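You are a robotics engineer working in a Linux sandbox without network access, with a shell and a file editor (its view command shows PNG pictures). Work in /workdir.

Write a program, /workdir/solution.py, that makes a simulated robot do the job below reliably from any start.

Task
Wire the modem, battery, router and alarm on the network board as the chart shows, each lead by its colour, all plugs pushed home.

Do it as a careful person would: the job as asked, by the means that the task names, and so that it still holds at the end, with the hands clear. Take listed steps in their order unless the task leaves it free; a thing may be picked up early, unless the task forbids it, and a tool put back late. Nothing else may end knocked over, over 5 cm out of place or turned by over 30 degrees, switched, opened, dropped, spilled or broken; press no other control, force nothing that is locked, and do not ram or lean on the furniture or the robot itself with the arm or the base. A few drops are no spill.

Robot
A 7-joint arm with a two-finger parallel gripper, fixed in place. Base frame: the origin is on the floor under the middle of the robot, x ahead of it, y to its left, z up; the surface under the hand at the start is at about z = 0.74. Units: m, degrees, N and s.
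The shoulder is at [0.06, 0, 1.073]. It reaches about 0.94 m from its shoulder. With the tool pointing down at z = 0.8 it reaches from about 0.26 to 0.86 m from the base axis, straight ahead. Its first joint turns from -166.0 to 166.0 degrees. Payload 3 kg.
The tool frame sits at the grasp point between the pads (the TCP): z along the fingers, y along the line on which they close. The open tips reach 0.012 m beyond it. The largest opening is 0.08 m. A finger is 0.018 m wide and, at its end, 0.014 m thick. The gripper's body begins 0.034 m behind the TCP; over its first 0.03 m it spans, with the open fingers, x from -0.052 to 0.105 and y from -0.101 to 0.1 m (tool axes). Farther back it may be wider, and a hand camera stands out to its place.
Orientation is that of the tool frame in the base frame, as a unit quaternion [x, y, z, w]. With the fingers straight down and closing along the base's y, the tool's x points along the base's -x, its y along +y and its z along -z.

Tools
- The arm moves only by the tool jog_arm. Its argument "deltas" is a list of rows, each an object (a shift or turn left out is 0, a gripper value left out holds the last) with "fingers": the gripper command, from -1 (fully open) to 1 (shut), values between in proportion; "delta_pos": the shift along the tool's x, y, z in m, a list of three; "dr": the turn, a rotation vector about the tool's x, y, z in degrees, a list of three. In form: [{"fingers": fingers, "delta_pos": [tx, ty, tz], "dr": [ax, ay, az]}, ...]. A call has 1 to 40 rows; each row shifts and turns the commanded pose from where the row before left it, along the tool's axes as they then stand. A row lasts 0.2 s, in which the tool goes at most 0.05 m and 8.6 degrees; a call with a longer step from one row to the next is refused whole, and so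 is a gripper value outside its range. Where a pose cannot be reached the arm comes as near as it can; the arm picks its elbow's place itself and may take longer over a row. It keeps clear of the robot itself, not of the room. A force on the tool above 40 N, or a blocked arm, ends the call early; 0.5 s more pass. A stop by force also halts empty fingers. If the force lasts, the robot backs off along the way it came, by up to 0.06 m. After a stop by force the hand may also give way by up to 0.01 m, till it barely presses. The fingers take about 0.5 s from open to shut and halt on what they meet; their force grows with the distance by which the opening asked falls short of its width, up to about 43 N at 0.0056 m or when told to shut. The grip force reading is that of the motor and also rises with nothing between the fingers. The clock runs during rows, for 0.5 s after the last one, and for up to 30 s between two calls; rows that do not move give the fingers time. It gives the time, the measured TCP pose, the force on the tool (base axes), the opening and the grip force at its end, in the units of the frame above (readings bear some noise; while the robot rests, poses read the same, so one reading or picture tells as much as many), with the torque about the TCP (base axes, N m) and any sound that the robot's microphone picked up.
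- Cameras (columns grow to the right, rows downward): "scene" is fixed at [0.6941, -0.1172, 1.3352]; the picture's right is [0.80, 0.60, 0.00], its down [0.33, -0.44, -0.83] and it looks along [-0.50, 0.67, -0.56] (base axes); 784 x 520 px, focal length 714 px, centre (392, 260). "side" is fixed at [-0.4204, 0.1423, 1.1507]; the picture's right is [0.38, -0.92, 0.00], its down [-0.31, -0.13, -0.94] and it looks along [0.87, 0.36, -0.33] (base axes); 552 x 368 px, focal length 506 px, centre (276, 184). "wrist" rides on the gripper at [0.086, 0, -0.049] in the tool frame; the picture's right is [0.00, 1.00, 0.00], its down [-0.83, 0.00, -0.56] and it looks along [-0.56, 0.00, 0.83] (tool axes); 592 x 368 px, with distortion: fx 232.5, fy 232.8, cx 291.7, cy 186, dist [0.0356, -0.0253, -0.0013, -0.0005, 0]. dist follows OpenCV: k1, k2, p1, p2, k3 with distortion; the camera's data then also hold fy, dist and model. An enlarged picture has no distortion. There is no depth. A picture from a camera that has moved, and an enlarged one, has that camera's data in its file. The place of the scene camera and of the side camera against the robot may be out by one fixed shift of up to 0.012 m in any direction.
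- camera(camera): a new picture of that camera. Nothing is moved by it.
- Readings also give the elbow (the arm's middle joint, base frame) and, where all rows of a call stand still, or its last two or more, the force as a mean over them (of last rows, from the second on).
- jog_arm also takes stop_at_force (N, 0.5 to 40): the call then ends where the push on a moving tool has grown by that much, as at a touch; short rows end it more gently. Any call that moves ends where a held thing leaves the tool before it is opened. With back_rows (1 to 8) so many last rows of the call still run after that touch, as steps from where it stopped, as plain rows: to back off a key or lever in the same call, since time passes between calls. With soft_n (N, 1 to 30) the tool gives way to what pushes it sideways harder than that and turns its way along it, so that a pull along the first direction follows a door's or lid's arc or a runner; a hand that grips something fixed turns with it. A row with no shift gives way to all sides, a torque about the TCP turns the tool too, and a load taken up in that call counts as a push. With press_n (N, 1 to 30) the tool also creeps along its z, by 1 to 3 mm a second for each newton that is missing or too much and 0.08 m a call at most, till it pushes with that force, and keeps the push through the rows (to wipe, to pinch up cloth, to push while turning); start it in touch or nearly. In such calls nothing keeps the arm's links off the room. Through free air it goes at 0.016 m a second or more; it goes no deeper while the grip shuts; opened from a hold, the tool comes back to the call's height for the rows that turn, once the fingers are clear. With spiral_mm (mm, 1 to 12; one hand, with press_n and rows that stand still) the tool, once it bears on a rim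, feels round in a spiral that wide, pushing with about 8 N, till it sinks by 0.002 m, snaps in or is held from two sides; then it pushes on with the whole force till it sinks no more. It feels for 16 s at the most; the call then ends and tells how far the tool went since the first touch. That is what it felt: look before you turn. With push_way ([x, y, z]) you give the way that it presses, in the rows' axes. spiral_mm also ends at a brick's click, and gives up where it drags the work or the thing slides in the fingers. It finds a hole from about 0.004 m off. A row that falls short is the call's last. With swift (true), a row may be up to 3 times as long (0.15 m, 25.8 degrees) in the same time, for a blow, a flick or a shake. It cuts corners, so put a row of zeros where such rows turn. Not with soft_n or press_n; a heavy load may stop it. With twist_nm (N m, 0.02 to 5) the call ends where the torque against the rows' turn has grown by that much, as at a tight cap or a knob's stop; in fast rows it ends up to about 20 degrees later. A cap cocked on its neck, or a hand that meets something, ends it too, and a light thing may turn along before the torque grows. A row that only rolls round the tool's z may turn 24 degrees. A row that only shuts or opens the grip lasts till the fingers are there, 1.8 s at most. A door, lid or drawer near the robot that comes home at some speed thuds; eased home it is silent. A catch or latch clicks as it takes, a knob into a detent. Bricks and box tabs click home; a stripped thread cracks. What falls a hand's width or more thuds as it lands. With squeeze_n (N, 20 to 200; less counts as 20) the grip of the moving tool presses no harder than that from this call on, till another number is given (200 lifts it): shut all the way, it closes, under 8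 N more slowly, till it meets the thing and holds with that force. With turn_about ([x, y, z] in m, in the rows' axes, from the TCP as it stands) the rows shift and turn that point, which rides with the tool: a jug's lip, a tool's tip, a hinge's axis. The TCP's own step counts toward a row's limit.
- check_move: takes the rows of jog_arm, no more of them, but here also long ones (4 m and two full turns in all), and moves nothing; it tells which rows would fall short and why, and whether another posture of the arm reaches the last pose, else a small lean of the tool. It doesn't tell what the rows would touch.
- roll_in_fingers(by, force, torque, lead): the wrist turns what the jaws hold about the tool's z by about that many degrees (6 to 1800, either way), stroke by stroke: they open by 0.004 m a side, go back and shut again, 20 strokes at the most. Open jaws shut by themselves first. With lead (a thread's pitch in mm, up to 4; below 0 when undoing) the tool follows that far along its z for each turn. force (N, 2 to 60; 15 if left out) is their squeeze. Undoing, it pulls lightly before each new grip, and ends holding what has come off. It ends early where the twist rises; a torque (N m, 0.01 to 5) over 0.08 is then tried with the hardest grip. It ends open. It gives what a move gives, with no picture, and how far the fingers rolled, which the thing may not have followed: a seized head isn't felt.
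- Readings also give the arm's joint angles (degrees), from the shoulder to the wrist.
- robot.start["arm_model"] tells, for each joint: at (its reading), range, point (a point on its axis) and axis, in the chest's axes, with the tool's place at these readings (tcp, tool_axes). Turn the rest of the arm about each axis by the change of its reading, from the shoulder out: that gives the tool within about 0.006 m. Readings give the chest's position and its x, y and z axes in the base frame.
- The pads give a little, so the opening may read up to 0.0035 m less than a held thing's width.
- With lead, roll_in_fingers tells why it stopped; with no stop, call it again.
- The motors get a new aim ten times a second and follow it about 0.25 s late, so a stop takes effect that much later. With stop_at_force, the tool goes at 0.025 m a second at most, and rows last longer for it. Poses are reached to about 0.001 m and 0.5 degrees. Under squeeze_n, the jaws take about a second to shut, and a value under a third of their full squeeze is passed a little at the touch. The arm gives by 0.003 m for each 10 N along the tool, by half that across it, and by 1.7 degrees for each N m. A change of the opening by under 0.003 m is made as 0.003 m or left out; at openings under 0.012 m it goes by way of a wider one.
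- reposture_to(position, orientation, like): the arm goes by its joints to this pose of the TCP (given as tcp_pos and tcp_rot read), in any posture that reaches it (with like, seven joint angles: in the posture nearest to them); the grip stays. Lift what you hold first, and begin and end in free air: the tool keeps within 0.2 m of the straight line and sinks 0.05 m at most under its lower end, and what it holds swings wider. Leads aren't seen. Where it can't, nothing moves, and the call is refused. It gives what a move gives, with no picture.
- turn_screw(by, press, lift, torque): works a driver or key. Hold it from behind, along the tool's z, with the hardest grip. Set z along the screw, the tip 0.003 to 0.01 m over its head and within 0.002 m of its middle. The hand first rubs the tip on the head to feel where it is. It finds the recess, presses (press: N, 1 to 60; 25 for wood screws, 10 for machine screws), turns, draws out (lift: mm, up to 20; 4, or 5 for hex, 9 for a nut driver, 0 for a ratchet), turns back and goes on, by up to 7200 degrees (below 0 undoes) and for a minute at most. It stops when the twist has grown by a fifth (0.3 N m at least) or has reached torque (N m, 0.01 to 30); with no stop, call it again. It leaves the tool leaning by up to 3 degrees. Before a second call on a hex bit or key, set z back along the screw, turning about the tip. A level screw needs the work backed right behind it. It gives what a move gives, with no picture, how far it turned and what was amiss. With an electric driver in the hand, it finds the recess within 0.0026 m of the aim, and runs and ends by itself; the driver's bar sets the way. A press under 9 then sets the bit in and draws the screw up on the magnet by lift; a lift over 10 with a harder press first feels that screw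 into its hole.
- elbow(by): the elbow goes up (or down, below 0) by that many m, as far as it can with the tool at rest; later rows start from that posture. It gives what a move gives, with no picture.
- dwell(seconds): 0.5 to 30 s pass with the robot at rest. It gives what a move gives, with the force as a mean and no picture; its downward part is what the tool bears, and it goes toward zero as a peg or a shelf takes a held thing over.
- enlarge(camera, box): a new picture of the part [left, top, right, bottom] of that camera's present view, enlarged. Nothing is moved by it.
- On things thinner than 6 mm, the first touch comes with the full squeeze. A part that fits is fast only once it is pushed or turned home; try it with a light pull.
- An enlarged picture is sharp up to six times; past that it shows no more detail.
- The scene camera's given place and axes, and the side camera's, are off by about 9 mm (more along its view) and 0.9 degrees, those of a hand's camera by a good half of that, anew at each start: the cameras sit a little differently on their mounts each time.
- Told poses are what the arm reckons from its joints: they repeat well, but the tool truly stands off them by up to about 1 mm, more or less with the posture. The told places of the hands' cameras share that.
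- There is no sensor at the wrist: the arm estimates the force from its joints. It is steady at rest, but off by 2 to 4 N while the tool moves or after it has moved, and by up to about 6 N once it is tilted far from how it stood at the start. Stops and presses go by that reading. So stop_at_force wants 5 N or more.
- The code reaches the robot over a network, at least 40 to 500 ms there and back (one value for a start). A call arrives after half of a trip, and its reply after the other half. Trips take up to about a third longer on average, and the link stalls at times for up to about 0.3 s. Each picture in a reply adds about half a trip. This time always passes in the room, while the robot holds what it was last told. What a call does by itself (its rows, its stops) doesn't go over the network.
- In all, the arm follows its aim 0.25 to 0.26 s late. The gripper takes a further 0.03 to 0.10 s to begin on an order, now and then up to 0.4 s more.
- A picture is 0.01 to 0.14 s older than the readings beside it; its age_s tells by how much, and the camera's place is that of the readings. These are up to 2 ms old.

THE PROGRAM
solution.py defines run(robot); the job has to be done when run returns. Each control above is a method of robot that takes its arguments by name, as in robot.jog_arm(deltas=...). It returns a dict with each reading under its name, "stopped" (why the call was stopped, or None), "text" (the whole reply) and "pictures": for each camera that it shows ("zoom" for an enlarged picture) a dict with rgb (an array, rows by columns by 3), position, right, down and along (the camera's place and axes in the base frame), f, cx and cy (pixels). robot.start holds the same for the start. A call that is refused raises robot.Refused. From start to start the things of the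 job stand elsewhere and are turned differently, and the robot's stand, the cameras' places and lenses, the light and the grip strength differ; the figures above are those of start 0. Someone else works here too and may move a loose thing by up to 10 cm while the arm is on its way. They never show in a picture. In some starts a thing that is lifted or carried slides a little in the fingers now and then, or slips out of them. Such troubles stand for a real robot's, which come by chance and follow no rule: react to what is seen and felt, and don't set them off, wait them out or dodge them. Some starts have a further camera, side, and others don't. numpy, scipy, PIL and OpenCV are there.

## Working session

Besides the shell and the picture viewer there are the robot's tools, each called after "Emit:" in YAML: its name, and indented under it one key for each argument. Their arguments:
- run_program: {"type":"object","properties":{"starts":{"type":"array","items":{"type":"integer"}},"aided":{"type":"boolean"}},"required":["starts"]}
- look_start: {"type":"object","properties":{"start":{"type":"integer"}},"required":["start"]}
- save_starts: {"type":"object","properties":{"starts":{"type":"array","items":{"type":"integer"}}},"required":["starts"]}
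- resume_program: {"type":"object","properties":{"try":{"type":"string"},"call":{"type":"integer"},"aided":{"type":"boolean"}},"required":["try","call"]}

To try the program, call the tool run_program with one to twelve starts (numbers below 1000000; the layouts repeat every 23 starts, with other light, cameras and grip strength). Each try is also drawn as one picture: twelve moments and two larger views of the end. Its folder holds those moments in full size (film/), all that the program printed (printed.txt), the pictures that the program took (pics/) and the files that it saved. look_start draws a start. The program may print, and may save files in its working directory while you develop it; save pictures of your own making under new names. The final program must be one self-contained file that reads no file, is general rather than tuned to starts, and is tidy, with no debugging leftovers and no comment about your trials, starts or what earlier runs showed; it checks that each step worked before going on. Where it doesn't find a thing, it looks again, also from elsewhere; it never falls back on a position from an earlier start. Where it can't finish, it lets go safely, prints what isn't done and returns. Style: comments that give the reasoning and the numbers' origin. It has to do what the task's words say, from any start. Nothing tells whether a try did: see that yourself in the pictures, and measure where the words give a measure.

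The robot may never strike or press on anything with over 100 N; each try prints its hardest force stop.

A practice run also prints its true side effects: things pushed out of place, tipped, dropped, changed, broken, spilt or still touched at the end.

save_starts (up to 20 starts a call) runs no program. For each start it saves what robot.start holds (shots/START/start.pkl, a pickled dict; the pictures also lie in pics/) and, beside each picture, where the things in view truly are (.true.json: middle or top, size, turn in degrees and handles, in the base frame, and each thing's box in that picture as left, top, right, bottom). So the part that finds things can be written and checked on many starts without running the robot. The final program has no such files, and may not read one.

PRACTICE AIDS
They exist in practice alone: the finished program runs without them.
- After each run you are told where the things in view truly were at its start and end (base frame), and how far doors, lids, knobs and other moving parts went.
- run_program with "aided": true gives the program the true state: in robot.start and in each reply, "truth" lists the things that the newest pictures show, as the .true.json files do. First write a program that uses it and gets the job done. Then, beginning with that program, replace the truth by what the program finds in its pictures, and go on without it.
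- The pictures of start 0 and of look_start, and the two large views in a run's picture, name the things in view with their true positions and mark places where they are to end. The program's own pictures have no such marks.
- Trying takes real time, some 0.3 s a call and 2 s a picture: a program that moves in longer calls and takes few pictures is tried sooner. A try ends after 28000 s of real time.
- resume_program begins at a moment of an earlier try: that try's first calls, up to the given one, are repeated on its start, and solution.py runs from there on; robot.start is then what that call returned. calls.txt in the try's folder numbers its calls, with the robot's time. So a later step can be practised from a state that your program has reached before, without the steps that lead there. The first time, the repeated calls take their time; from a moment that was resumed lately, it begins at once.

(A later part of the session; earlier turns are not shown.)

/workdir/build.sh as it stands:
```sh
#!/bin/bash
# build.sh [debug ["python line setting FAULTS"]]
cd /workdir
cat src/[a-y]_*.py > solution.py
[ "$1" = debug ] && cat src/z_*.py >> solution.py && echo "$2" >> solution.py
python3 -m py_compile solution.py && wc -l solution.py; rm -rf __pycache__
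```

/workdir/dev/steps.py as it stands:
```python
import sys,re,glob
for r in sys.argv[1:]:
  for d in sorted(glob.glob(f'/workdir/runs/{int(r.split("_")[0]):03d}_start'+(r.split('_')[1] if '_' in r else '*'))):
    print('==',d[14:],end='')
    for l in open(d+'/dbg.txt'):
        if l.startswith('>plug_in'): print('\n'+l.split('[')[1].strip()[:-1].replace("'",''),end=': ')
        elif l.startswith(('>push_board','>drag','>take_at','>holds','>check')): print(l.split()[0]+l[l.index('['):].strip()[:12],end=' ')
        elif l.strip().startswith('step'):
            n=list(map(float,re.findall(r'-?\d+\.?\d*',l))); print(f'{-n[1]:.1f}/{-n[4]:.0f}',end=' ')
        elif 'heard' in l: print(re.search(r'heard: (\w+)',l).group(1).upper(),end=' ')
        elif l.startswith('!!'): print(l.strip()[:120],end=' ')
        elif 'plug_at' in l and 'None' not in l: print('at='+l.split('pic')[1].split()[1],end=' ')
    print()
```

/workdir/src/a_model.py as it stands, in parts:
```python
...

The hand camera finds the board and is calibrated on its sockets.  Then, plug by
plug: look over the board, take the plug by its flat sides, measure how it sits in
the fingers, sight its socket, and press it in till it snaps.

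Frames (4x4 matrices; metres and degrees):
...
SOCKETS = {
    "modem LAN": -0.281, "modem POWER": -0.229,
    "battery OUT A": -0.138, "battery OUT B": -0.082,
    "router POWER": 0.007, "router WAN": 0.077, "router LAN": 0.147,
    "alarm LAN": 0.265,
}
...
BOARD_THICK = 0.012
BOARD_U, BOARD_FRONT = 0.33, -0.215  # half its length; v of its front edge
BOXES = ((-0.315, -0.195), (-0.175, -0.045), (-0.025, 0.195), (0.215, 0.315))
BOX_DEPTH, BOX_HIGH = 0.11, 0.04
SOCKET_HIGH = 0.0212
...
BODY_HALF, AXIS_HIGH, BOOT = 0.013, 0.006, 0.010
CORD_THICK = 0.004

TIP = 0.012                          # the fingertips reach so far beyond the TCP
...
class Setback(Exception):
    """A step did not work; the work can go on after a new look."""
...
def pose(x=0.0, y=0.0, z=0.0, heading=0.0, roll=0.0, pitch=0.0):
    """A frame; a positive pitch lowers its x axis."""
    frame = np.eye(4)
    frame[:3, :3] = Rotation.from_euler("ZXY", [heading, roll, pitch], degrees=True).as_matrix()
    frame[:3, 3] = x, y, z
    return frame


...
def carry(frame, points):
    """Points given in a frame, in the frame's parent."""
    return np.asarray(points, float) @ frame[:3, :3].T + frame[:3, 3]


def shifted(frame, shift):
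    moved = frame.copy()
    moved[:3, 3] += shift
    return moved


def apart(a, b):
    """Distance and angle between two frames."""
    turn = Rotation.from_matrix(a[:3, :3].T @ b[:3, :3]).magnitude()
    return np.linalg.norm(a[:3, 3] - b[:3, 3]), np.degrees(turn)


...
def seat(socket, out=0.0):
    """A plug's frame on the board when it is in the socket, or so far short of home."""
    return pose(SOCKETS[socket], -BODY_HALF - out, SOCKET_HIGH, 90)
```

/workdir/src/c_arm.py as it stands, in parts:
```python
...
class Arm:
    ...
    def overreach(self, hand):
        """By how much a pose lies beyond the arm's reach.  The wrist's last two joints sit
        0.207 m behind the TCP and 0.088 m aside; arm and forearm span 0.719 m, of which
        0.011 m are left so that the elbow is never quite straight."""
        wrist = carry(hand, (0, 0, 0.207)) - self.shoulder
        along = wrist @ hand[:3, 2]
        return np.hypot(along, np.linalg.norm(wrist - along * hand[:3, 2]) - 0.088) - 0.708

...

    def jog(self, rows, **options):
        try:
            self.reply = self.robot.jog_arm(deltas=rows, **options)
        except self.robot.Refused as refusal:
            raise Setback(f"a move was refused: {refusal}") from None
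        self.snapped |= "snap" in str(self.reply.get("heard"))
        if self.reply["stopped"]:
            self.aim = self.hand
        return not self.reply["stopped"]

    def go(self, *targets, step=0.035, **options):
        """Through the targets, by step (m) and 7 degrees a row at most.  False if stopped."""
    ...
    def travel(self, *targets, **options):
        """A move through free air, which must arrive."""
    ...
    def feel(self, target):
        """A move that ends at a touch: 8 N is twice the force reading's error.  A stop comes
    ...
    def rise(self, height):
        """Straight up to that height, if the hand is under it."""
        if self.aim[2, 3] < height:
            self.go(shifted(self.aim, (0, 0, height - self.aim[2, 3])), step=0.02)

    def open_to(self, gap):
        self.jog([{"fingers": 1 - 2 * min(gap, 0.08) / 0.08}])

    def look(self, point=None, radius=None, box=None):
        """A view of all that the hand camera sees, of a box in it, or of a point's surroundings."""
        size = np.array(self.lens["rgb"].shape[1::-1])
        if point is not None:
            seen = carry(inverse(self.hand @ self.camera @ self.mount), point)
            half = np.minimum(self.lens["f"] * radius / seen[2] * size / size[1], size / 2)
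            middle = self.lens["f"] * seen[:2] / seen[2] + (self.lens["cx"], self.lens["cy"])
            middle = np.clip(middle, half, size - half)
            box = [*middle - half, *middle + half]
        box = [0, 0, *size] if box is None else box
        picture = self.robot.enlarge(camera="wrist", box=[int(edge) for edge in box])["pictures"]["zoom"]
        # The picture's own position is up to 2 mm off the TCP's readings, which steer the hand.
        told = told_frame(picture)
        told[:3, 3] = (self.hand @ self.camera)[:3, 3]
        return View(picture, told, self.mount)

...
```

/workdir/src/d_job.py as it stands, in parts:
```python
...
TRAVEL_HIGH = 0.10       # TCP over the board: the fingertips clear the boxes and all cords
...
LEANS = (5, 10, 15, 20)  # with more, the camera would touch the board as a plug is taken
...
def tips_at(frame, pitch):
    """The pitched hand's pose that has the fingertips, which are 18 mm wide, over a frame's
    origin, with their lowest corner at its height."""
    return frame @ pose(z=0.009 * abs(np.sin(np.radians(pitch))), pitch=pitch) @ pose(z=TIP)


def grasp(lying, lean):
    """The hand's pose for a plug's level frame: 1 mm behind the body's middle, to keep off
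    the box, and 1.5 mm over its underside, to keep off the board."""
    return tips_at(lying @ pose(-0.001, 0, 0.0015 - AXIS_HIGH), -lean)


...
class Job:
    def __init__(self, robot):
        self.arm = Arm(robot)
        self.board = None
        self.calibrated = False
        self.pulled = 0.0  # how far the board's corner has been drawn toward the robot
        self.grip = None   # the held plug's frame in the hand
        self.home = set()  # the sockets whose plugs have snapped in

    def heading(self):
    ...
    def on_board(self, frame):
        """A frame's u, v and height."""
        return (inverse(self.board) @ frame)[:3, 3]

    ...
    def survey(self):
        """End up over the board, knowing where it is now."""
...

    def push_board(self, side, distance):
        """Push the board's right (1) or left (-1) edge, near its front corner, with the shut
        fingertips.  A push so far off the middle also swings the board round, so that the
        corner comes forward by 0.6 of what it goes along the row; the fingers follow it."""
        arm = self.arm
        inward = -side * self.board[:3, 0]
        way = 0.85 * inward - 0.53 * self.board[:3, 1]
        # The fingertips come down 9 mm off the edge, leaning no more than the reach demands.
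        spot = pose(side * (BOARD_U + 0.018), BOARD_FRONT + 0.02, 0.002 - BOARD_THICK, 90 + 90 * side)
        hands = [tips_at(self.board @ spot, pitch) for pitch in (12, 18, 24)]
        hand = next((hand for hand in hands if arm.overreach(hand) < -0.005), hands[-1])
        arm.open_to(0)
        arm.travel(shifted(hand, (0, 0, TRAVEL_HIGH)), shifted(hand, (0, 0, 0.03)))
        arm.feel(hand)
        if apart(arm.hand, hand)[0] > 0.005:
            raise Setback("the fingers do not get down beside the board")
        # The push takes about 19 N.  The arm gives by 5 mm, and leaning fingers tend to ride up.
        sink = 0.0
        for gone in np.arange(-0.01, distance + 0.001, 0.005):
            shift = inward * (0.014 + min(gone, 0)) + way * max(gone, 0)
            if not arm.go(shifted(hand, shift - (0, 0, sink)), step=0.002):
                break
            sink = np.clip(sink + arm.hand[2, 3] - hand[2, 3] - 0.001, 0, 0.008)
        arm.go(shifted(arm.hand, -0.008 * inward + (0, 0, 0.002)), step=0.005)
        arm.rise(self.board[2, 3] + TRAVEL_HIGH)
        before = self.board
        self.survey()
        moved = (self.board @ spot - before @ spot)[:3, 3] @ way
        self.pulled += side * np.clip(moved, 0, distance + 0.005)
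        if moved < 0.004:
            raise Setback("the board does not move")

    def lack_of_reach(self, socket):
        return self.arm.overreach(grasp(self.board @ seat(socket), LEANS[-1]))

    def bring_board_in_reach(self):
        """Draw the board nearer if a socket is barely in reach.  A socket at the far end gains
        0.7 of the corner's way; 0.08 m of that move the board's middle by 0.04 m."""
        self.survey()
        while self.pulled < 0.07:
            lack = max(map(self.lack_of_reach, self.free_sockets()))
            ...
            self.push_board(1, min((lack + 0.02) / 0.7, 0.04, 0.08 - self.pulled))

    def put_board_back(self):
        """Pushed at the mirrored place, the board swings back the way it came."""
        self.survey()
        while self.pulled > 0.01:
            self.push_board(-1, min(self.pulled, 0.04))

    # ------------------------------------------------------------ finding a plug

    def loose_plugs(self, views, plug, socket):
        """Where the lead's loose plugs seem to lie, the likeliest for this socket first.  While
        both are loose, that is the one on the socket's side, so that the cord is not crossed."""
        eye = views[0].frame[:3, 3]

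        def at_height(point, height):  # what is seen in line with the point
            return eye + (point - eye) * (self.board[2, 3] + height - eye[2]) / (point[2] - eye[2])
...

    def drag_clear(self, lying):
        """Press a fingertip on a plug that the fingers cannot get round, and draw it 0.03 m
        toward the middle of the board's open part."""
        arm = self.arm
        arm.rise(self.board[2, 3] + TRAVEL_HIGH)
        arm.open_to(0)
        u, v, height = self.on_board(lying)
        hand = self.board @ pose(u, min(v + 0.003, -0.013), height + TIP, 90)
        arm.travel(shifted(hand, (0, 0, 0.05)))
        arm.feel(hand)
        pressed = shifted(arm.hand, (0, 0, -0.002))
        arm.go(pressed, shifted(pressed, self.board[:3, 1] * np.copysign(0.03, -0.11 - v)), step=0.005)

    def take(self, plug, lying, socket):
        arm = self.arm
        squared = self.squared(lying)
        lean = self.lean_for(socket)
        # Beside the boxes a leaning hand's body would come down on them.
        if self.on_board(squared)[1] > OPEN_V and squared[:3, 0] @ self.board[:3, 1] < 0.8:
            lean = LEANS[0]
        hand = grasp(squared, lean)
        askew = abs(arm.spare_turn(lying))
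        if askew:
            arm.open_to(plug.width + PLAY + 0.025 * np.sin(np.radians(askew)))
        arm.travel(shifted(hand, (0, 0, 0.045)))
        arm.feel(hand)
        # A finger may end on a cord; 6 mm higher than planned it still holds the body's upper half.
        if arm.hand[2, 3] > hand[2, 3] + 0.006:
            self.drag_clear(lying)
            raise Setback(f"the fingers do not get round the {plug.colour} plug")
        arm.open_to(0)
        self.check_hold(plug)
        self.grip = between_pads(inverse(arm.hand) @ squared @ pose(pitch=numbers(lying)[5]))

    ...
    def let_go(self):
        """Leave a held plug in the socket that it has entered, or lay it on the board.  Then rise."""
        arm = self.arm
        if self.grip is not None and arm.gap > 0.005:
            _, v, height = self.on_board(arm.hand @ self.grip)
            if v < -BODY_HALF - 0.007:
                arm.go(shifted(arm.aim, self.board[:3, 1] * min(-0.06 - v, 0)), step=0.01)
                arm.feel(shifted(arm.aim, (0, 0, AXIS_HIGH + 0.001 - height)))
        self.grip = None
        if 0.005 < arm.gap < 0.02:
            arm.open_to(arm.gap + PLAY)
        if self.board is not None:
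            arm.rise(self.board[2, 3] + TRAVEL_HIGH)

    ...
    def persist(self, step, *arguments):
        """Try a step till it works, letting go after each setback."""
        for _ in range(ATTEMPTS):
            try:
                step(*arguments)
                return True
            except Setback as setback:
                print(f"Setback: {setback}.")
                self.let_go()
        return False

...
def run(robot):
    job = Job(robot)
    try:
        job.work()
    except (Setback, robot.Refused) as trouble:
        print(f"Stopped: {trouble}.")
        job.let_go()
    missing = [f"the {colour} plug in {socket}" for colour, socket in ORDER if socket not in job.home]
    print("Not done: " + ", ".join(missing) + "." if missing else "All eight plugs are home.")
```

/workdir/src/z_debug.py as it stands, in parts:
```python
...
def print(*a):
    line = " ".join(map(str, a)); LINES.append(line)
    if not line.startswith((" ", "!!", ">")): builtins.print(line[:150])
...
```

```bash
cd /workdir && python3 - <<'EOF'
import re
p='src/d_job.py'; s=open(p).read()
a=s.index("    def push_board(self, side, distance):"); b=s.index("    # ------------------------------------------------------------ finding a plug")
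s=s[:a]+'''    def push_board(self, side, distance):
        """Push the board's right (1) or left (-1) edge, near its front corner, with the shut
        fingertips.  A push so far off the middle also swings the board round, so that the
        corner comes forward by 0.6 of what it goes along the row; the fingers follow it."""
        arm = self.arm
        inward = -side * self.board[:3, 0]
        way = 0.85 * inward - 0.53 * self.board[:3, 1]
        # The fingertips come down 9 mm off the edge, leaning no more than the reach demands.
        spot = pose(side * (BOARD_U + 0.018), BOARD_FRONT + 0.02, 0.002 - BOARD_THICK, 90 + 90 * side)
        hands = [tips_at(self.board @ spot, pitch) for pitch in (0, 12, 18, 24)]
        hand = next((hand for hand in hands if arm.overreach(hand) < -0.005), hands[-1])
        arm.open_to(0)
        arm.travel(shifted(hand, (0, 0, TRAVEL_HIGH)), shifted(hand, (0, 0, 0.03)))
        arm.feel(hand)
        if apart(arm.hand, hand)[0] > 0.005:
            raise Setback("the fingers do not get down beside the board")
        # The push takes about 19 N.  The arm gives by 5 mm, and leaning fingers tend to ride up.
        sink = 0.0
        for gone in np.arange(-0.01, distance + 0.001, 0.005):
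            shift = inward * (0.014 + min(gone, 0)) + way * max(gone, 0)
            if not arm.go(shifted(hand, shift - (0, 0, sink)), step=0.002):
                break
            sink = np.clip(sink + arm.hand[2, 3] - hand[2, 3] - 0.001, 0, 0.008)
        arm.go(shifted(arm.hand, -0.008 * inward + (0, 0, 0.002)), step=0.005)
        arm.rise(self.board[2, 3] + TRAVEL_HIGH)
        before = carry(self.board, BOARD_MIDDLE)
        self.survey()
        moved = carry(self.board, BOARD_MIDDLE) - before
        if moved @ inward < 0.002:
            raise Setback("the board does not move")
        if np.linalg.norm(moved) < distance:  # more than that was not this push's doing
            self.displaced += moved

    def lack_of_reach(self, socket):
        return self.arm.overreach(grasp(self.board @ seat(socket), LEANS[-1]))

    def bring_board_in_reach(self):
        """Draw the board nearer while a socket is barely in reach.  A socket at the pushed end
        gains 0.7 of the corner's way, and the board's middle moves by 0.6 of it."""
        self.survey()
        while np.linalg.norm(self.displaced) < 0.06:
            farthest = max(SOCKETS, key=self.lack_of_reach)
            lack = self.lack_of_reach(farthest)
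            if lack < -0.008:
                return
            self.push_board(np.sign(SOCKETS[farthest]), min((lack + 0.017) / 0.7, 0.04))

    def put_board_back(self):
        """Nothing may end 0.05 m out of place; 0.01 m are kept in hand."""
        while np.linalg.norm(self.displaced) > 0.04:
            self.survey()
            self.push_board(np.sign(self.displaced @ self.board[:3, 0]), 0.03)

'''+s[b:]
s=s.replace('''        self.pulled = 0.0  # how far the board's corner has been drawn toward the robot
        self.grip = None   # the held plug's frame in the hand
        self.home = set()  # the sockets whose plugs have snapped in
''','''        self.displaced = np.zeros(3)  # how far the hand has moved the board's middle
        self.grip = None              # the held plug's frame in the hand
        self.home = set()             # the sockets whose plugs have snapped in
''')
a=s.index("    def drag_clear(self, lying):"); b=s.index("    def take(self, plug, lying, socket):")
s=s[:a]+'''    def drag_clear(self, lying):
        """Press a fingertip on a plug that the fingers cannot get round, and draw it toward
        the middle of the board's open part, or off the board's edge if it lies beside that."""
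        arm = self.arm
        arm.rise(self.board[2, 3] + TRAVEL_HIGH)
        arm.open_to(0)
        u, v, height = self.on_board(lying)
        if abs(u) > BOARD_U:
            way = (np.copysign(0.02, u), 0, 0)
        elif v < BOARD_FRONT:
            way = (0, -0.012, 0)  # a finger's thickness, for the table may end soon
        else:
            way = (0, np.copysign(0.03, -0.11 - v), 0)
        hand = self.board @ pose(u, min(v + 0.003, -0.013), height + TIP, 90)
        arm.travel(shifted(hand, (0, 0, 0.05)))
        arm.feel(hand)
        pressed = shifted(arm.hand, (0, 0, -0.002))
        arm.go(pressed)
        arm.go(shifted(pressed, self.board[:3, :3] @ way), step=0.003, stop_at_force=15)

'''+s[b:]
s=s.replace('''            _, v, height = self.on_board(arm.hand @ self.grip)
            if v < -BODY_HALF - 0.007:
                arm.go(shifted(arm.aim, self.board[:3, 1] * min(-0.06 - v, 0)), step=0.01)
                arm.feel(shifted(arm.aim, (0, 0, AXIS_HIGH + 0.001 - height)))
''','''            u, v, height = self.on_board(arm.hand @ self.grip)
            if v < -BODY_HALF - 0.007:
                clear = np.clip((u, v), (0.04 - BOARD_U, -0.17), (BOARD_U - 0.04, -0.06)) - (u, v)
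                arm.go(shifted(arm.aim, self.board[:3, :2] @ clear), step=0.005, stop_at_force=8)
                arm.feel(shifted(arm.aim, (0, 0, AXIS_HIGH + 0.001 - height)))
''')
s=s.replace('''            except Setback as setback:
                print(f"Setback: {setback}.")
                self.let_go()
''','''            except (Setback, ValueError, cv2.error) as setback:  # a fit may find nothing to work on
                print(f"Setback: {setback}.")
                self.let_go()
''')
s=s.replace('''    except (Setback, robot.Refused) as trouble:
        print(f"Stopped: {trouble}.")
        job.let_go()
''','''    except Setback as setback:
        print(f"Stopped while letting go: {setback}.")
''')
open(p,'w').write(s)

p='src/c_arm.py'; s=open(p).read()
s=s.replace('''    def jog(self, rows, **options):
        try:
            self.reply = self.robot.jog_arm(deltas=rows, **options)
        except self.robot.Refused as refusal:
            raise Setback(f"a move was refused: {refusal}") from None
''','''    def call(self, control, **arguments):
        try:
            return control(**arguments)
        except self.robot.Refused as refusal:
            raise Setback(f"a call was refused: {refusal}") from None

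    def jog(self, rows, **options):
        self.reply = self.call(self.robot.jog_arm, deltas=rows, **options)
''')
s=s.replace('''        box = [0, 0, *size] if box is None else box
        picture = self.robot.enlarge(camera="wrist", box=[int(edge) for edge in box])["pictures"]["zoom"]
''','''        box = [int(edge) for edge in ([0, 0, *size] if box is None else box)]
        picture = self.call(self.robot.enlarge, camera="wrist", box=box)["pictures"]["zoom"]
''')
open(p,'w').write(s)

p='src/a_model.py'; s=open(p).read()
s=s.replace("CORD_THICK = 0.004\n","")
s=s.replace("BOARD_U, BOARD_FRONT = 0.33, -0.215  # half its length; v of its front edge\n","BOARD_U, BOARD_FRONT = 0.33, -0.215  # half its length; v of its front edge\nBOARD_MIDDLE = (0, -0.045, 0)\n")
s=s.replace('''The hand camera finds the board and is calibrated on its sockets.  Then, plug by
plug: look over the board, take the plug by its flat sides, measure how it sits in
the fingers, sight its socket, and press it in till it snaps.
''','''The hand camera finds the board and is calibrated on its sockets.  If the far socket is
out of reach, the board is drawn a little nearer.  Then, plug by plug: look over the
board, take the plug by its flat sides, sight its socket, measure how the plug sits in
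the fingers, and press it in till it snaps.  A last look checks that all are still home.
''')
open(p,'w').write(s)
EOF
grep -n "CORD_THICK\|pulled" src/*.py; ./build.sh debug
```

```text
1206 solution.py
```

Emit:
run_program:
  starts: [23,24,28,33,46,48]
  aided: true

```text
start 23: the program ran to its end; ended at 1540 s after 1125 calls; force stops 0; side effects: none; picture: runs/015_start23/film.png
truly, at the start (base frame, m): red lead middle [0.292, 0.502, 0.754]; red network plug middle [0.029, 0.5, 0.758], turned 90.0 degrees; red network plug middle [0.556, 0.504, 0.758], turned -90.0 degrees; black lead middle [0.213, 0.454, 0.754]; black power plug middle [0.076, 0.453, 0.758], turned 90.0 degrees; black power plug middle [0.349, 0.454, 0.758], turned -90.0 degrees; blue lead middle [0.353, 0.406, 0.755]; blue network plug middle [0.165, 0.405, 0.758], turned 90.0 degrees; blue network plug middle [0.542, 0.407, 0.758], turned -90.0 degrees; white lead middle [0.273, 0.358, 0.754]; white power plug middle [0.127, 0.357, 0.758], turned 90.0 degrees; white power plug middle [0.42, 0.359, 0.758], turned -90.0 degrees
truly, at the end (base frame, m): red lead middle [0.191, 0.439, 0.757]; red network plug middle [0.011, 0.533, 0.773], turned 1.0 degrees; red network plug middle [0.44, 0.484, 0.758], turned -76.0 degrees; black lead middle [0.114, 0.458, 0.765]; black power plug middle [0.063, 0.531, 0.773], turned 0.0 degrees; black power plug middle [0.154, 0.531, 0.773], turned 0.0 degrees; blue lead middle [0.501, 0.412, 0.761]; blue network plug middle [0.44, 0.488, 0.771], turned -1.0 degrees; blue network plug middle [0.557, 0.533, 0.773], turned 1.0 degrees; white lead middle [0.261, 0.452, 0.762]; white power plug middle [0.209,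 0.531, 0.773], turned -1.0 degrees; white power plug middle [0.299, 0.531, 0.773], turned 1.0 degrees; network board middle [0.292, 0.499, 0.766], turned 0.0 degrees
Setback: the arm does not reach its pose.
Setback: the arm does not reach its pose.
Setback: the arm does not reach its pose.
Setback: the arm does not reach its pose.
Setback: the arm does not reach its pose.
Setback: the arm does not reach its pose.
Setback: the arm does not reach its pose.
Setback: the arm does not reach its pose.
Setback: the arm does not reach its pose.
Setback: the arm does not reach its pose.
Setback: the arm does not reach its pose.
Setback: the blue plug does not find router LAN.
Setback: the arm does not reach its pose.
Setback: the arm does not reach its pose.
Setback: the arm does not reach its pose.
Setback: the arm does not reach its pose.
Setback: the arm does not reach its pose.
Setback: the arm does not reach its pose.
Setback: the arm does not reach its pose.
Setback: the arm does not reach its pose.
Setback: the arm does not reach its pose.
Setback: the arm does not reach its pose.
Setback: the arm does not reach its pose.
Setback: the arm does not reach its pose.
Setback: the arm does not reach its pose.
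Setback: the arm does not reach its pose.
Setback: the blue plug does not find router LAN.
Setback: the arm does not reach its pose.
Setback: the arm does not reach its pose.
Setback: the arm does not reach its pose.
Setback: the arm does not reach its pose.
Setback: the arm does not reach its pose.
Setback: the arm does not reach its pose.
Setback: the arm does not reach its pose.
Setback: the arm does not reach its pose.
Setback: the arm does not reach its pose.
Setback: the arm does not reach its pose.
Setback: the arm does not reach its pose.
Setback: the blue plug does not find router LAN.
Setback: the arm does not reach its pose.
Not done: the red plug in router WAN, the blue plug in router LAN.

start 24: the program ran to its end; ended at 423 s after 331 calls; force stops 0; side effects: none; picture: runs/015_start24/film.png
truly, at the start (base frame, m): red lead middle [0.335, 0.604, 0.754]; red network plug middle [0.071, 0.608, 0.758], turned 89.0 degrees; red network plug middle [0.598, 0.601, 0.758], turned -91.0 degrees; black lead middle [0.254, 0.558, 0.754]; black power plug middle [0.117, 0.559, 0.758], turned 89.0 degrees; black power plug middle [0.391, 0.556, 0.758], turned -91.0 degrees; blue lead middle [0.393, 0.508, 0.755]; blue network plug middle [0.205, 0.51, 0.758], turned 89.0 degrees; blue network plug middle [0.582, 0.505, 0.758], turned -91.0 degrees; white lead middle [0.313, 0.461, 0.754]; white power plug middle [0.166, 0.463, 0.758], turned 89.0 degrees; white power plug middle [0.459, 0.459, 0.758], turned -91.0 degrees
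truly, at the end (base frame, m): red lead middle [0.23, 0.53, 0.759]; red network plug middle [0.054, 0.638, 0.773], turned 0.0 degrees; red network plug middle [0.412, 0.632, 0.773], turned -1.0 degrees; black lead middle [0.157, 0.561, 0.766]; black power plug middle [0.106, 0.636, 0.773], turned -1.0 degrees; black power plug middle [0.197, 0.634, 0.773], turned 0.0 degrees; blue lead middle [0.532, 0.531, 0.762]; blue network plug middle [0.482, 0.632, 0.773], turned -1.0 degrees; blue network plug middle [0.6, 0.63, 0.773], turned -1.0 degrees; white lead middle [0.303, 0.554, 0.763]; white power plug middle [0.253, 0.633, 0.773], turned -1.0 degrees; white power plug middle [0.342, 0.632, 0.773], turned 0.0 degrees; network board middle [0.334, 0.601, 0.766], turned -1.0 degrees
All eight plugs are home.

start 28: the program ran to its end; ended at 529 s after 379 calls; force stops 0; side effects: none; picture: runs/015_start28/film.png
truly, at the start (base frame, m): red lead middle [0.349, 0.642, 0.754]; red network plug middle [0.085, 0.639, 0.758], turned 91.0 degrees; red network plug middle [0.612, 0.644, 0.758], turned -89.0 degrees; black lead middle [0.269, 0.593, 0.754]; black power plug middle [0.132, 0.591, 0.758], turned 91.0 degrees; black power plug middle [0.406, 0.594, 0.758], turned -89.0 degrees; blue lead middle [0.41, 0.546, 0.755]; blue network plug middle [0.221, 0.544, 0.758], turned 91.0 degrees; blue network plug middle [0.598, 0.548, 0.758], turned -89.0 degrees; white lead middle [0.33, 0.497, 0.754]; white power plug middle [0.183, 0.496, 0.758], turned 91.0 degrees; white power plug middle [0.477, 0.499, 0.758], turned -89.0 degrees
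truly, at the end (base frame, m): red lead middle [0.198, 0.583, 0.759]; red network plug middle [0.032, 0.704, 0.773], turned -5.0 degrees; red network plug middle [0.388, 0.67, 0.773], turned -5.0 degrees; black lead middle [0.128, 0.619, 0.766]; black power plug middle [0.083, 0.697, 0.773], turned -6.0 degrees; black power plug middle [0.174, 0.689, 0.773], turned -5.0 degrees; blue lead middle [0.5, 0.559, 0.762]; blue network plug middle [0.458, 0.664, 0.774], turned -5.0 degrees; blue network plug middle [0.575, 0.652, 0.773], turned -5.0 degrees; white lead middle [0.273, 0.6, 0.763]; white power plug middle [0.23, 0.683, 0.773], turned -6.0 degrees; white power plug middle [0.318, 0.675, 0.773], turned -5.0 degrees; network board middle [0.308, 0.644, 0.766], turned -5.0 degrees
Setback: the black plug has not snapped into modem POWER.
All eight plugs are home.

start 33: the program ran to its end; ended at 512 s after 318 calls; force stops 0; side effects: none; picture: runs/015_start33/film.png
truly, at the start (base frame, m): red lead middle [0.264, 0.623, 0.754]; red network plug middle [0.001, 0.647, 0.758], turned 85.0 degrees; red network plug middle [0.526, 0.598, 0.758], turned -95.0 degrees; black lead middle [0.18, 0.582, 0.754]; black power plug middle [0.044, 0.595, 0.758], turned 85.0 degrees; black power plug middle [0.316, 0.569, 0.758], turned -95.0 degrees; blue lead middle [0.315, 0.522, 0.755]; blue network plug middle [0.127, 0.539, 0.758], turned 85.0 degrees; blue network plug middle [0.502, 0.504, 0.758], turned -95.0 degrees; white lead middle [0.231, 0.481, 0.754]; white power plug middle [0.084, 0.495, 0.758], turned 85.0 degrees; white power plug middle [0.377, 0.467, 0.758], turned -95.0 degrees
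truly, at the end (base frame, m): red lead middle [0.154, 0.558, 0.759]; red network plug middle [-0.013, 0.679, 0.773], turned -5.0 degrees; red network plug middle [0.343, 0.645, 0.773], turned -6.0 degrees; black lead middle [0.083, 0.594, 0.765]; black power plug middle [0.038, 0.673, 0.773], turned -6.0 degrees; black power plug middle [0.129, 0.664, 0.773], turned -5.0 degrees; blue lead middle [0.455, 0.534, 0.762]; blue network plug middle [0.413, 0.638, 0.773], turned -5.0 degrees; blue network plug middle [0.53, 0.627, 0.773], turned -5.0 degrees; white lead middle [0.228, 0.575, 0.763]; white power plug middle [0.184, 0.659, 0.773], turned -6.0 degrees; white power plug middle [0.273, 0.65, 0.773], turned -5.0 degrees; network board middle [0.263, 0.619, 0.766], turned -5.0 degrees
All eight plugs are home.

start 46: the program ran to its end; ended at 597 s after 337 calls; force stops 0; side effects: none; picture: runs/015_start46/film.png
truly, at the start (base frame, m): red lead middle [0.292, 0.502, 0.754]; red network plug middle [0.029, 0.5, 0.758], turned 90.0 degrees; red network plug middle [0.556, 0.504, 0.758], turned -90.0 degrees; black lead middle [0.213, 0.454, 0.754]; black power plug middle [0.076, 0.453, 0.758], turned 90.0 degrees; black power plug middle [0.349, 0.454, 0.758], turned -90.0 degrees; blue lead middle [0.353, 0.406, 0.755]; blue network plug middle [0.165, 0.405, 0.758], turned 90.0 degrees; blue network plug middle [0.542, 0.407, 0.758], turned -90.0 degrees; white lead middle [0.273, 0.358, 0.754]; white power plug middle [0.127, 0.357, 0.758], turned 90.0 degrees; white power plug middle [0.42, 0.359, 0.758], turned -90.0 degrees; network board middle [0.292, 0.497, 0.766], turned 0.0 degrees
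truly, at the end (base frame, m): red lead middle [0.19, 0.425, 0.759]; red network plug middle [0.011, 0.53, 0.773], turned 1.0 degrees; red network plug middle [0.369, 0.532, 0.773], turned 0.0 degrees; black lead middle [0.116, 0.455, 0.765]; black power plug middle [0.063, 0.528, 0.773], turned 0.0 degrees; black power plug middle [0.154, 0.529, 0.773], turned 1.0 degrees; blue lead middle [0.491, 0.432, 0.762]; blue network plug middle [0.439, 0.532, 0.773], turned 0.0 degrees; blue network plug middle [0.557, 0.532, 0.773], turned 0.0 degrees; white lead middle [0.262, 0.45, 0.763]; white power plug middle [0.21, 0.529, 0.773], turned 0.0 degrees; white power plug middle [0.299, 0.529, 0.773], turned 1.0 degrees; network board middle [0.292, 0.498, 0.766], turned 0.0 degrees
All eight plugs are home.

start 48: the program ran to its end; ended at 477 s after 349 calls; force stops 0; side effects: none; picture: runs/015_start48/film.png
truly, at the start (base frame, m): red lead middle [0.346, 0.58, 0.754]; red network plug middle [0.083, 0.564, 0.758], turned 93.0 degrees; red network plug middle [0.609, 0.595, 0.758], turned -87.0 degrees; black lead middle [0.269, 0.527, 0.754]; black power plug middle [0.132, 0.519, 0.758], turned 93.0 degrees; black power plug middle [0.405, 0.535, 0.758], turned -87.0 degrees; blue lead middle [0.411, 0.488, 0.755]; blue network plug middle [0.223, 0.476, 0.758], turned 93.0 degrees; blue network plug middle [0.599, 0.498, 0.758], turned -87.0 degrees; white lead middle [0.334, 0.435, 0.754]; white power plug middle [0.188, 0.426, 0.758], turned 93.0 degrees; white power plug middle [0.481, 0.443, 0.758], turned -87.0 degrees
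truly, at the end (base frame, m): red lead middle [0.238, 0.5, 0.759]; red network plug middle [0.056, 0.598, 0.773], turned 2.0 degrees; red network plug middle [0.414, 0.612, 0.773], turned 2.0 degrees; black lead middle [0.163, 0.526, 0.766]; black power plug middle [0.108, 0.598, 0.773], turned 2.0 degrees; black power plug middle [0.199, 0.601, 0.773], turned 3.0 degrees; blue lead middle [0.54, 0.517, 0.762]; blue network plug middle [0.484, 0.615, 0.773], turned 2.0 degrees; blue network plug middle [0.602, 0.619, 0.773], turned 2.0 degrees; white lead middle [0.31, 0.527, 0.763]; white power plug middle [0.255, 0.604, 0.773], turned 2.0 degrees; white power plug middle [0.344, 0.607, 0.773], turned 3.0 degrees; network board middle [0.338, 0.575, 0.766], turned 2.0 degrees
All eight plugs are home.
```

```bash
cd /workdir && python3 dev/steps.py 15_23 | cut -c1-260 | head -24; grep -n -m1 -B22 "does not reach" runs/015_start23/dbg.txt | cut -c1-260
```

```text
== 015_start23
black, modem POWER: 1.8/1 1.7/4 1.7/8 1.2/9 0.5/9 SNAP -0.6/9 -1.2/11 -1.2/14 -1.2/2 
black, battery OUT A: 3.8/3 3.8/6 3.8/9 3.7/11 SNAP 0.7/8 -0.2/9 -0.6/10 -0.6/13 -0.6/4 
white, battery OUT B: 2.2/-4 2.2/-1 2.2/2 2.1/6 1.6/7 SNAP 0.6/8 0.2/8 0.2/13 0.2/15 0.1/-3 
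white, router POWER: 3.9/4 3.8/7 3.8/10 3.6/12 3.5/13 SNAP 0.8/9 -0.1/9 -0.5/10 -0.4/13 -0.4/1 
red, modem LAN: 1.8/5 1.7/9 1.7/12 1.7/14 1.6/18 1.5/17 1.4/19 -0.9/16 -1.7/17 -2.1/19 SNAP -4.5/12 -4.5/15 -4.5/2 
red, router WAN: !! Setback ('the arm does not reach its pose',) call#228 pic 63 
red, router WAN: !! Setback ('the arm does not reach its pose',) call#240 pic 68 
red, router WAN: !! Setback ('the arm does not reach its pose',) call#252 pic 73 
red, router WAN: !! Setback ('the arm does not reach its pose',) call#264 pic 78 
red, router WAN: !! Setback ('the arm does not reach its pose',) call#276 pic 83 
blue, alarm LAN: !! Setback ('the arm does not reach its pose',) call#295 pic 89 
blue, alarm LAN: >drag_clear[] !! Setback ('the arm does not reach its pose',) call#323 pic 95 
blue, alarm LAN: !! Setback ('the arm does not reach its pose',) call#336 pic 101 
blue, alarm LAN: !! Setback ('the arm does not reach its pose',) call#351 pic 107 
blue, alarm LAN: >drag_clear[] !! Setback ('the arm does not reach its pose',) call#372 pic 113 
blue, router LAN: !! Setback ('the arm does not reach its pose',) call#392 pic 119 
blue, router LAN: !! Setback ('the blue plug does not find router LAN',) call#432 pic 130 
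blue, router LAN: !! Setback ('the arm does not reach its pose',) call#454 pic 136 
blue, router LAN: !! Setback ('the arm does not reach its pose',) call#476 pic 142 
blue, router LAN: !! Setback ('the arm does not reach its pose',) call#499 pic 148 >check[] at=1.7 at=1.7 at=1.7 at=1.5 at=1.8 
red, router WAN: !! Setback ('the arm does not reach its pose',) call#528 pic 163 
red, router WAN: !! Setback ('the arm does not reach its pose',) call#540 pic 168 
red, router WAN: !! Setback ('the arm does not reach its pose',) call#552 pic 173 
122->push_home call#201 t=289.1 ['red']
123-      step [-281.4   -1.8   -0.4] [-1.6 -4.9  1.1]
124-      step [-281.5   -1.7   -0.5] [-0.6 -9.1  2.6]
125-      step [-281.4   -1.7   -0.4] [ -1.4 -11.7   3.2]
126-      step [-281.4   -1.7   -0.4] [ -2.4 -14.4   4.2]
127-      step [-281.5   -1.6   -0.4] [ -1.2 -17.9   5.2]
128-      step [-281.4   -1.5   -0.3] [ -1.3 -16.6   2.5]
129-      step [-281.5   -1.4   -0.3] [ -2.  -19.    3.5]
130-      step [-281.6    0.9   -0.5] [ -2.2 -15.6   3.9]
131-      step [-281.4    1.7   -0.3] [ -3.1 -17.    4.6]
132-      step [-281.4    2.1   -0.3] [ -1.1 -19.1   5.1]
133-   jog#212 {} tcp_pos: [0.0096, 0.53, 0.7843] | force: [-0.5, -11.8, -0.2] | finger_gap: 0.014 | heard: snap
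134-      step [-281.6    4.5   -0.5] [ -0.6 -11.8  -0.2]
135-      step [-281.6    4.5   -0.5] [ -1.5 -15.4   1.1]
136-      step [-281.4    4.5   -0.5] [-1.1 -1.6  1.2]
137->let_go call#214 t=300.4 []
138->plug_in call#216 t=302.9 ['red', 'router WAN']
139-   board pic59 [291.4 547.5 752.2   0.1] score 0.93 ([0.292, 0.499, 0.766], 0.0)
140-   plug_at red router WAN pic 60 None [0.2, 0.2, 0.0]
141-   spot pic[61, 62] [(0.98, [132.0, -56.0, 10.0]), (0.76, [-293.0, -1.0, 270.0])]
142-   spot pic[63] [(0.95, [-2.0, 2.0, 10.0])]
143-   fit pic[63] held=False [421.1 489.9 760.1  10.2  -0.5  -0.2] d=[-1.  -1.7  1.9  0.2 -0.5 -0.2] q=1.00 ERR [0.1 3.2 2.1] dh 0.2 tilt 90 guessERR [1.1 4.9 0.2]
144:!! Setback ('the arm does not reach its pose',) call#228 pic 63
```

View /workdir/runs/015_start23/film.png

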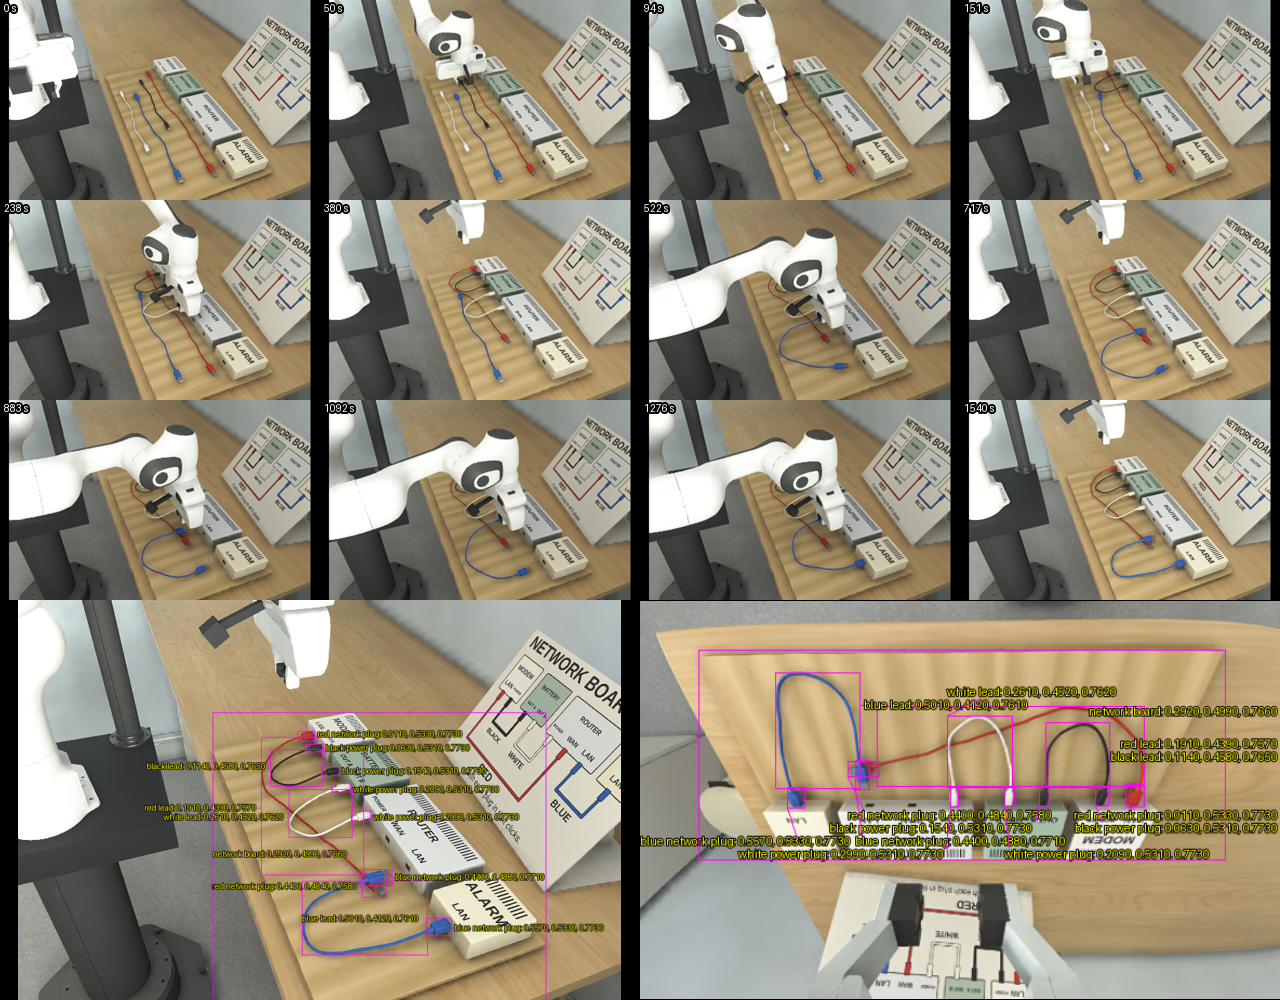

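```bash
cd /workdir && sed -n '216,232p' runs/015_start23/calls.txt | cut -c1-220; python3 - <<'EOF'
import pickle, numpy as np
L=pickle.load(open('/workdir/runs/015_start23/log.pkl','rb'))
for l in L:
    if l['kind']=='pic' and (l['n'] in (1,2,13,14,15,16,17,18,19,20,21) or 44<l['n']<70):
        r=l['reply']; print(l['n'], r['tcp_pos'], r['joint angles'], r['elbow'])
s=pickle.load(open('/workdir/shots/0/start.pkl','rb'))
print(s['arm_model'])
EOF
```

```text
216 302.9 s jog_arm
217 306.5 s jog_arm
218 308.2 s jog_arm
219 308.3 s enlarge
220 308.9 s enlarge
221 309.2 s enlarge
222 309.5 s enlarge
223 313.0 s jog_arm
224 313.2 s enlarge
225 314.2 s jog_arm
226 317.1 s jog_arm
227 318.0 s jog_arm
228 318.8 s jog_arm
229 319.7 s jog_arm
230 322.6 s jog_arm
231 322.8 s enlarge
232 323.4 s enlarge
1 [0.1748, 0.4686, 1.1123] [45.3, -14.9, 28.7, 126.8, 7.5, 66.4, 0.6] [0.0238, 0.02, 1.397]
2 [0.2925, 0.3969, 1.0618] [41.8, -15.0, 17.1, 135.8, 5.0, 58.6, -35.0] [0.04, 0.0141, 1.399]
13 [0.2924, 0.3938, 1.0619] [53.4, -14.8, 5.8, 136.3, 1.8, 58.6, -32.5] [0.0521, 0.004, 1.399]
14 [0.2924, 0.3938, 1.0619] [53.4, -14.9, 5.8, 136.3, 1.8, 58.6, -32.5] [0.0521, 0.004, 1.399]
15 [0.2924, 0.3938, 1.0619] [53.4, -14.9, 5.8, 136.3, 1.8, 58.6, -32.5] [0.0521, 0.004, 1.399]
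16 [0.2924, 0.3938, 1.0619] [53.4, -14.9, 5.8, 136.3, 1.8, 58.6, -32.5] [0.0521, 0.004, 1.399]
17 [0.2924, 0.3938, 1.0619] [53.4, -14.9, 5.8, 136.3, 1.8, 58.6, -32.5] [0.0521, 0.004, 1.399]
18 [0.0753, 0.4196, 0.8564] [63.6, 3.4, 23.0, 158.7, -5.2, 8.3, 0.9] [0.0731, 0.0991, 1.3838]
19 [0.0766, 0.457, 0.8248] [50.6, 16.8, 33.4, 144.8, -11.5, 22.3, -87.3] [0.125, 0.1501, 1.3563]
20 [0.1124, 0.4887, 0.8191] [77.2, 17.8, 5.8, 141.8, -4.9, 15.5, -3.5] [0.091, 0.172, 1.3491]
21 [0.0624, 0.4764, 0.789] [85.3, 21.4, 3.4, 143.7, -4.8, 9.8, 2.9] [0.0709, 0.1919, 1.3371]
45 [0.4208, 0.321, 0.8558] [94.8, 18.2, -50.0, 141.4, 48.6, 28.0, -87.0] [0.1109, 0.154, 1.3569]
46 [0.4162, 0.3567, 0.8264] [114.1, 43.0, -62.8, 133.1, 58.6, 38.6, 21.8] [0.0279, 0.252, 1.2778]
47 [0.351, 0.4885, 0.8193] [101.2, 34.9, -40.5, 123.0, 48.3, 33.1, -65.0] [0.0669, 0.238, 1.2962]
48 [0.3011, 0.4763, 0.7894] [102.9, 34.0, -35.4, 128.6, 52.6, 26.4, -65.7] [0.0551, 0.237, 1.2971]
49 [0.3014, 0.4977, 0.7828] [104.9, 38.5, -37.5, 123.5, 49.4, 30.9, -60.5] [0.045, 0.252, 1.28]
50 [0.2945, 0.3915, 1.0626] [118.8, -27.6, -55.2, 135.7, -25.2, 62.9, -11.9] [0.1699, -0.059, 1.375]
51 [0.2945, 0.3915, 1.0626] [118.8, -27.6, -55.2, 135.7, -25.2, 62.9, -11.9] [0.1699, -0.059, 1.375]
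52 [0.2945, 0.3915, 1.0626] [118.8, -27.6, -55.2, 135.7, -25.2, 62.9, -11.9] [0.1699, -0.059, 1.375]
53 [0.2945, 0.3915, 1.0626] [118.8, -27.6, -55.2, 135.7, -25.2, 62.9, -11.9] [0.1699, -0.059, 1.375]
54 [0.0279, 0.4674, 0.8555] [138.5, 12.4, -39.4, 148.7, 28.1, 13.1, -17.0] [-0.0031, 0.1249, 1.368]
55 [0.0317, 0.503, 0.8264] [110.0, 19.5, -15.8, 135.6, 22.6, 27.2, -106.4] [0.019, 0.1771, 1.3441]
56 [-0.0383, 0.4837, 0.8201] [141.5, 22.7, -34.8, 139.5, 34.2, 20.2, -13.8] [-0.0549, 0.1521, 1.3382]
57 [0.0103, 0.4764, 0.7906] [130.6, 25.4, -27.8, 140.5, 40.8, 15.8, -24.3] [-0.0418, 0.1781, 1.3271]
58 [0.0105, 0.4955, 0.7848] [128.9, 28.1, -26.9, 136.7, 40.6, 17.2, -24.2] [-0.045, 0.19, 1.317]
59 [0.293, 0.3934, 1.0628] [120.1, -27.6, -56.0, 135.2, -25.5, 63.6, -11.4] [0.1722, -0.057, 1.3741]
60 [0.293, 0.3934, 1.0628] [120.1, -27.6, -56.0, 135.2, -25.5, 63.6, -11.4] [0.1722, -0.057, 1.3741]
61 [0.293, 0.3934, 1.0628] [120.1, -27.6, -56.0, 135.2, -25.5, 63.6, -11.4] [0.1722, -0.057, 1.3741]
62 [0.293, 0.3934, 1.0628] [120.1, -27.6, -56.0, 135.2, -25.5, 63.6, -11.4] [0.1722, -0.057, 1.3741]
63 [0.4245, 0.4558, 0.857] [163.8, -54.3, -112.1, 120.5, -64.8, 46.0, -1.6] [0.345, -0.003, 1.2319]
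64 [0.293, 0.3932, 1.0626] [152.0, -75.6, -66.8, 130.4, -63.8, 97.2, 16.1] [0.359, -0.0727, 1.1829]
65 [0.293, 0.3932, 1.0626] [152.0, -75.6, -66.8, 130.4, -63.8, 97.2, 16.1] [0.359, -0.0727, 1.1829]
66 [0.293, 0.3932, 1.0626] [152.0, -75.6, -66.8, 130.4, -63.8, 97.2, 16.1] [0.359, -0.0727, 1.1829]
67 [0.293, 0.3932, 1.0626] [152.0, -75.6, -66.8, 130.4, -63.8, 97.2, 16.1] [0.359, -0.0727, 1.1829]
68 [0.4247, 0.455, 0.856] [156.1, -83.6, -96.4, 119.0, -87.9, 71.3, 4.4] [0.3812, -0.0528, 1.099]
69 [0.2917, 0.3988, 1.0625] [153.0, -75.2, -67.2, 129.5, -63.8, 97.1, 17.1] [0.36, -0.067, 1.184]
{'at': [47.19, -2.57, 0.74, 127.69, 0.05, 54.89, 47.9], 'range': [[-164.0, 164.0], [-99.0, 99.0], [-164.0, 164.0], [6.0, 174.0], [-164.0, 164.0], [-33.0, 179.0], [-209.0, 119.0]], 'point': [[0.06, 0.0, 0.0], [0.06, 0.0, 0.0], [0.0504, -0.0104, 0.3157], [0.1056, 0.0508, 0.3194], [0.3479, 0.3191, 0.166], [0.3479, 0.3191, 0.166], [0.4069, 0.3844, 0.0589]], 'axis': [[0.0, 0.0, 1.0], [-0.7336, 0.6795, 0.0], [-0.0305, -0.0329, 0.999], [-0.7423, 0.6701, -0.0006], [0.5483, 0.607, -0.5753], [-0.742, 0.6704, 0.0001], [-0.0002, 0.0, -1.0]], 'slides': [False, False, False, False, False, False, False], 'tcp': [0.4069, 0.3844, -0.0411], 'tool_axes': [[-1.0, -0.0001, 0.0002], [-0.0001, 1.0, 0.0], [-0.0002, 0.0, -1.0]]}
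```

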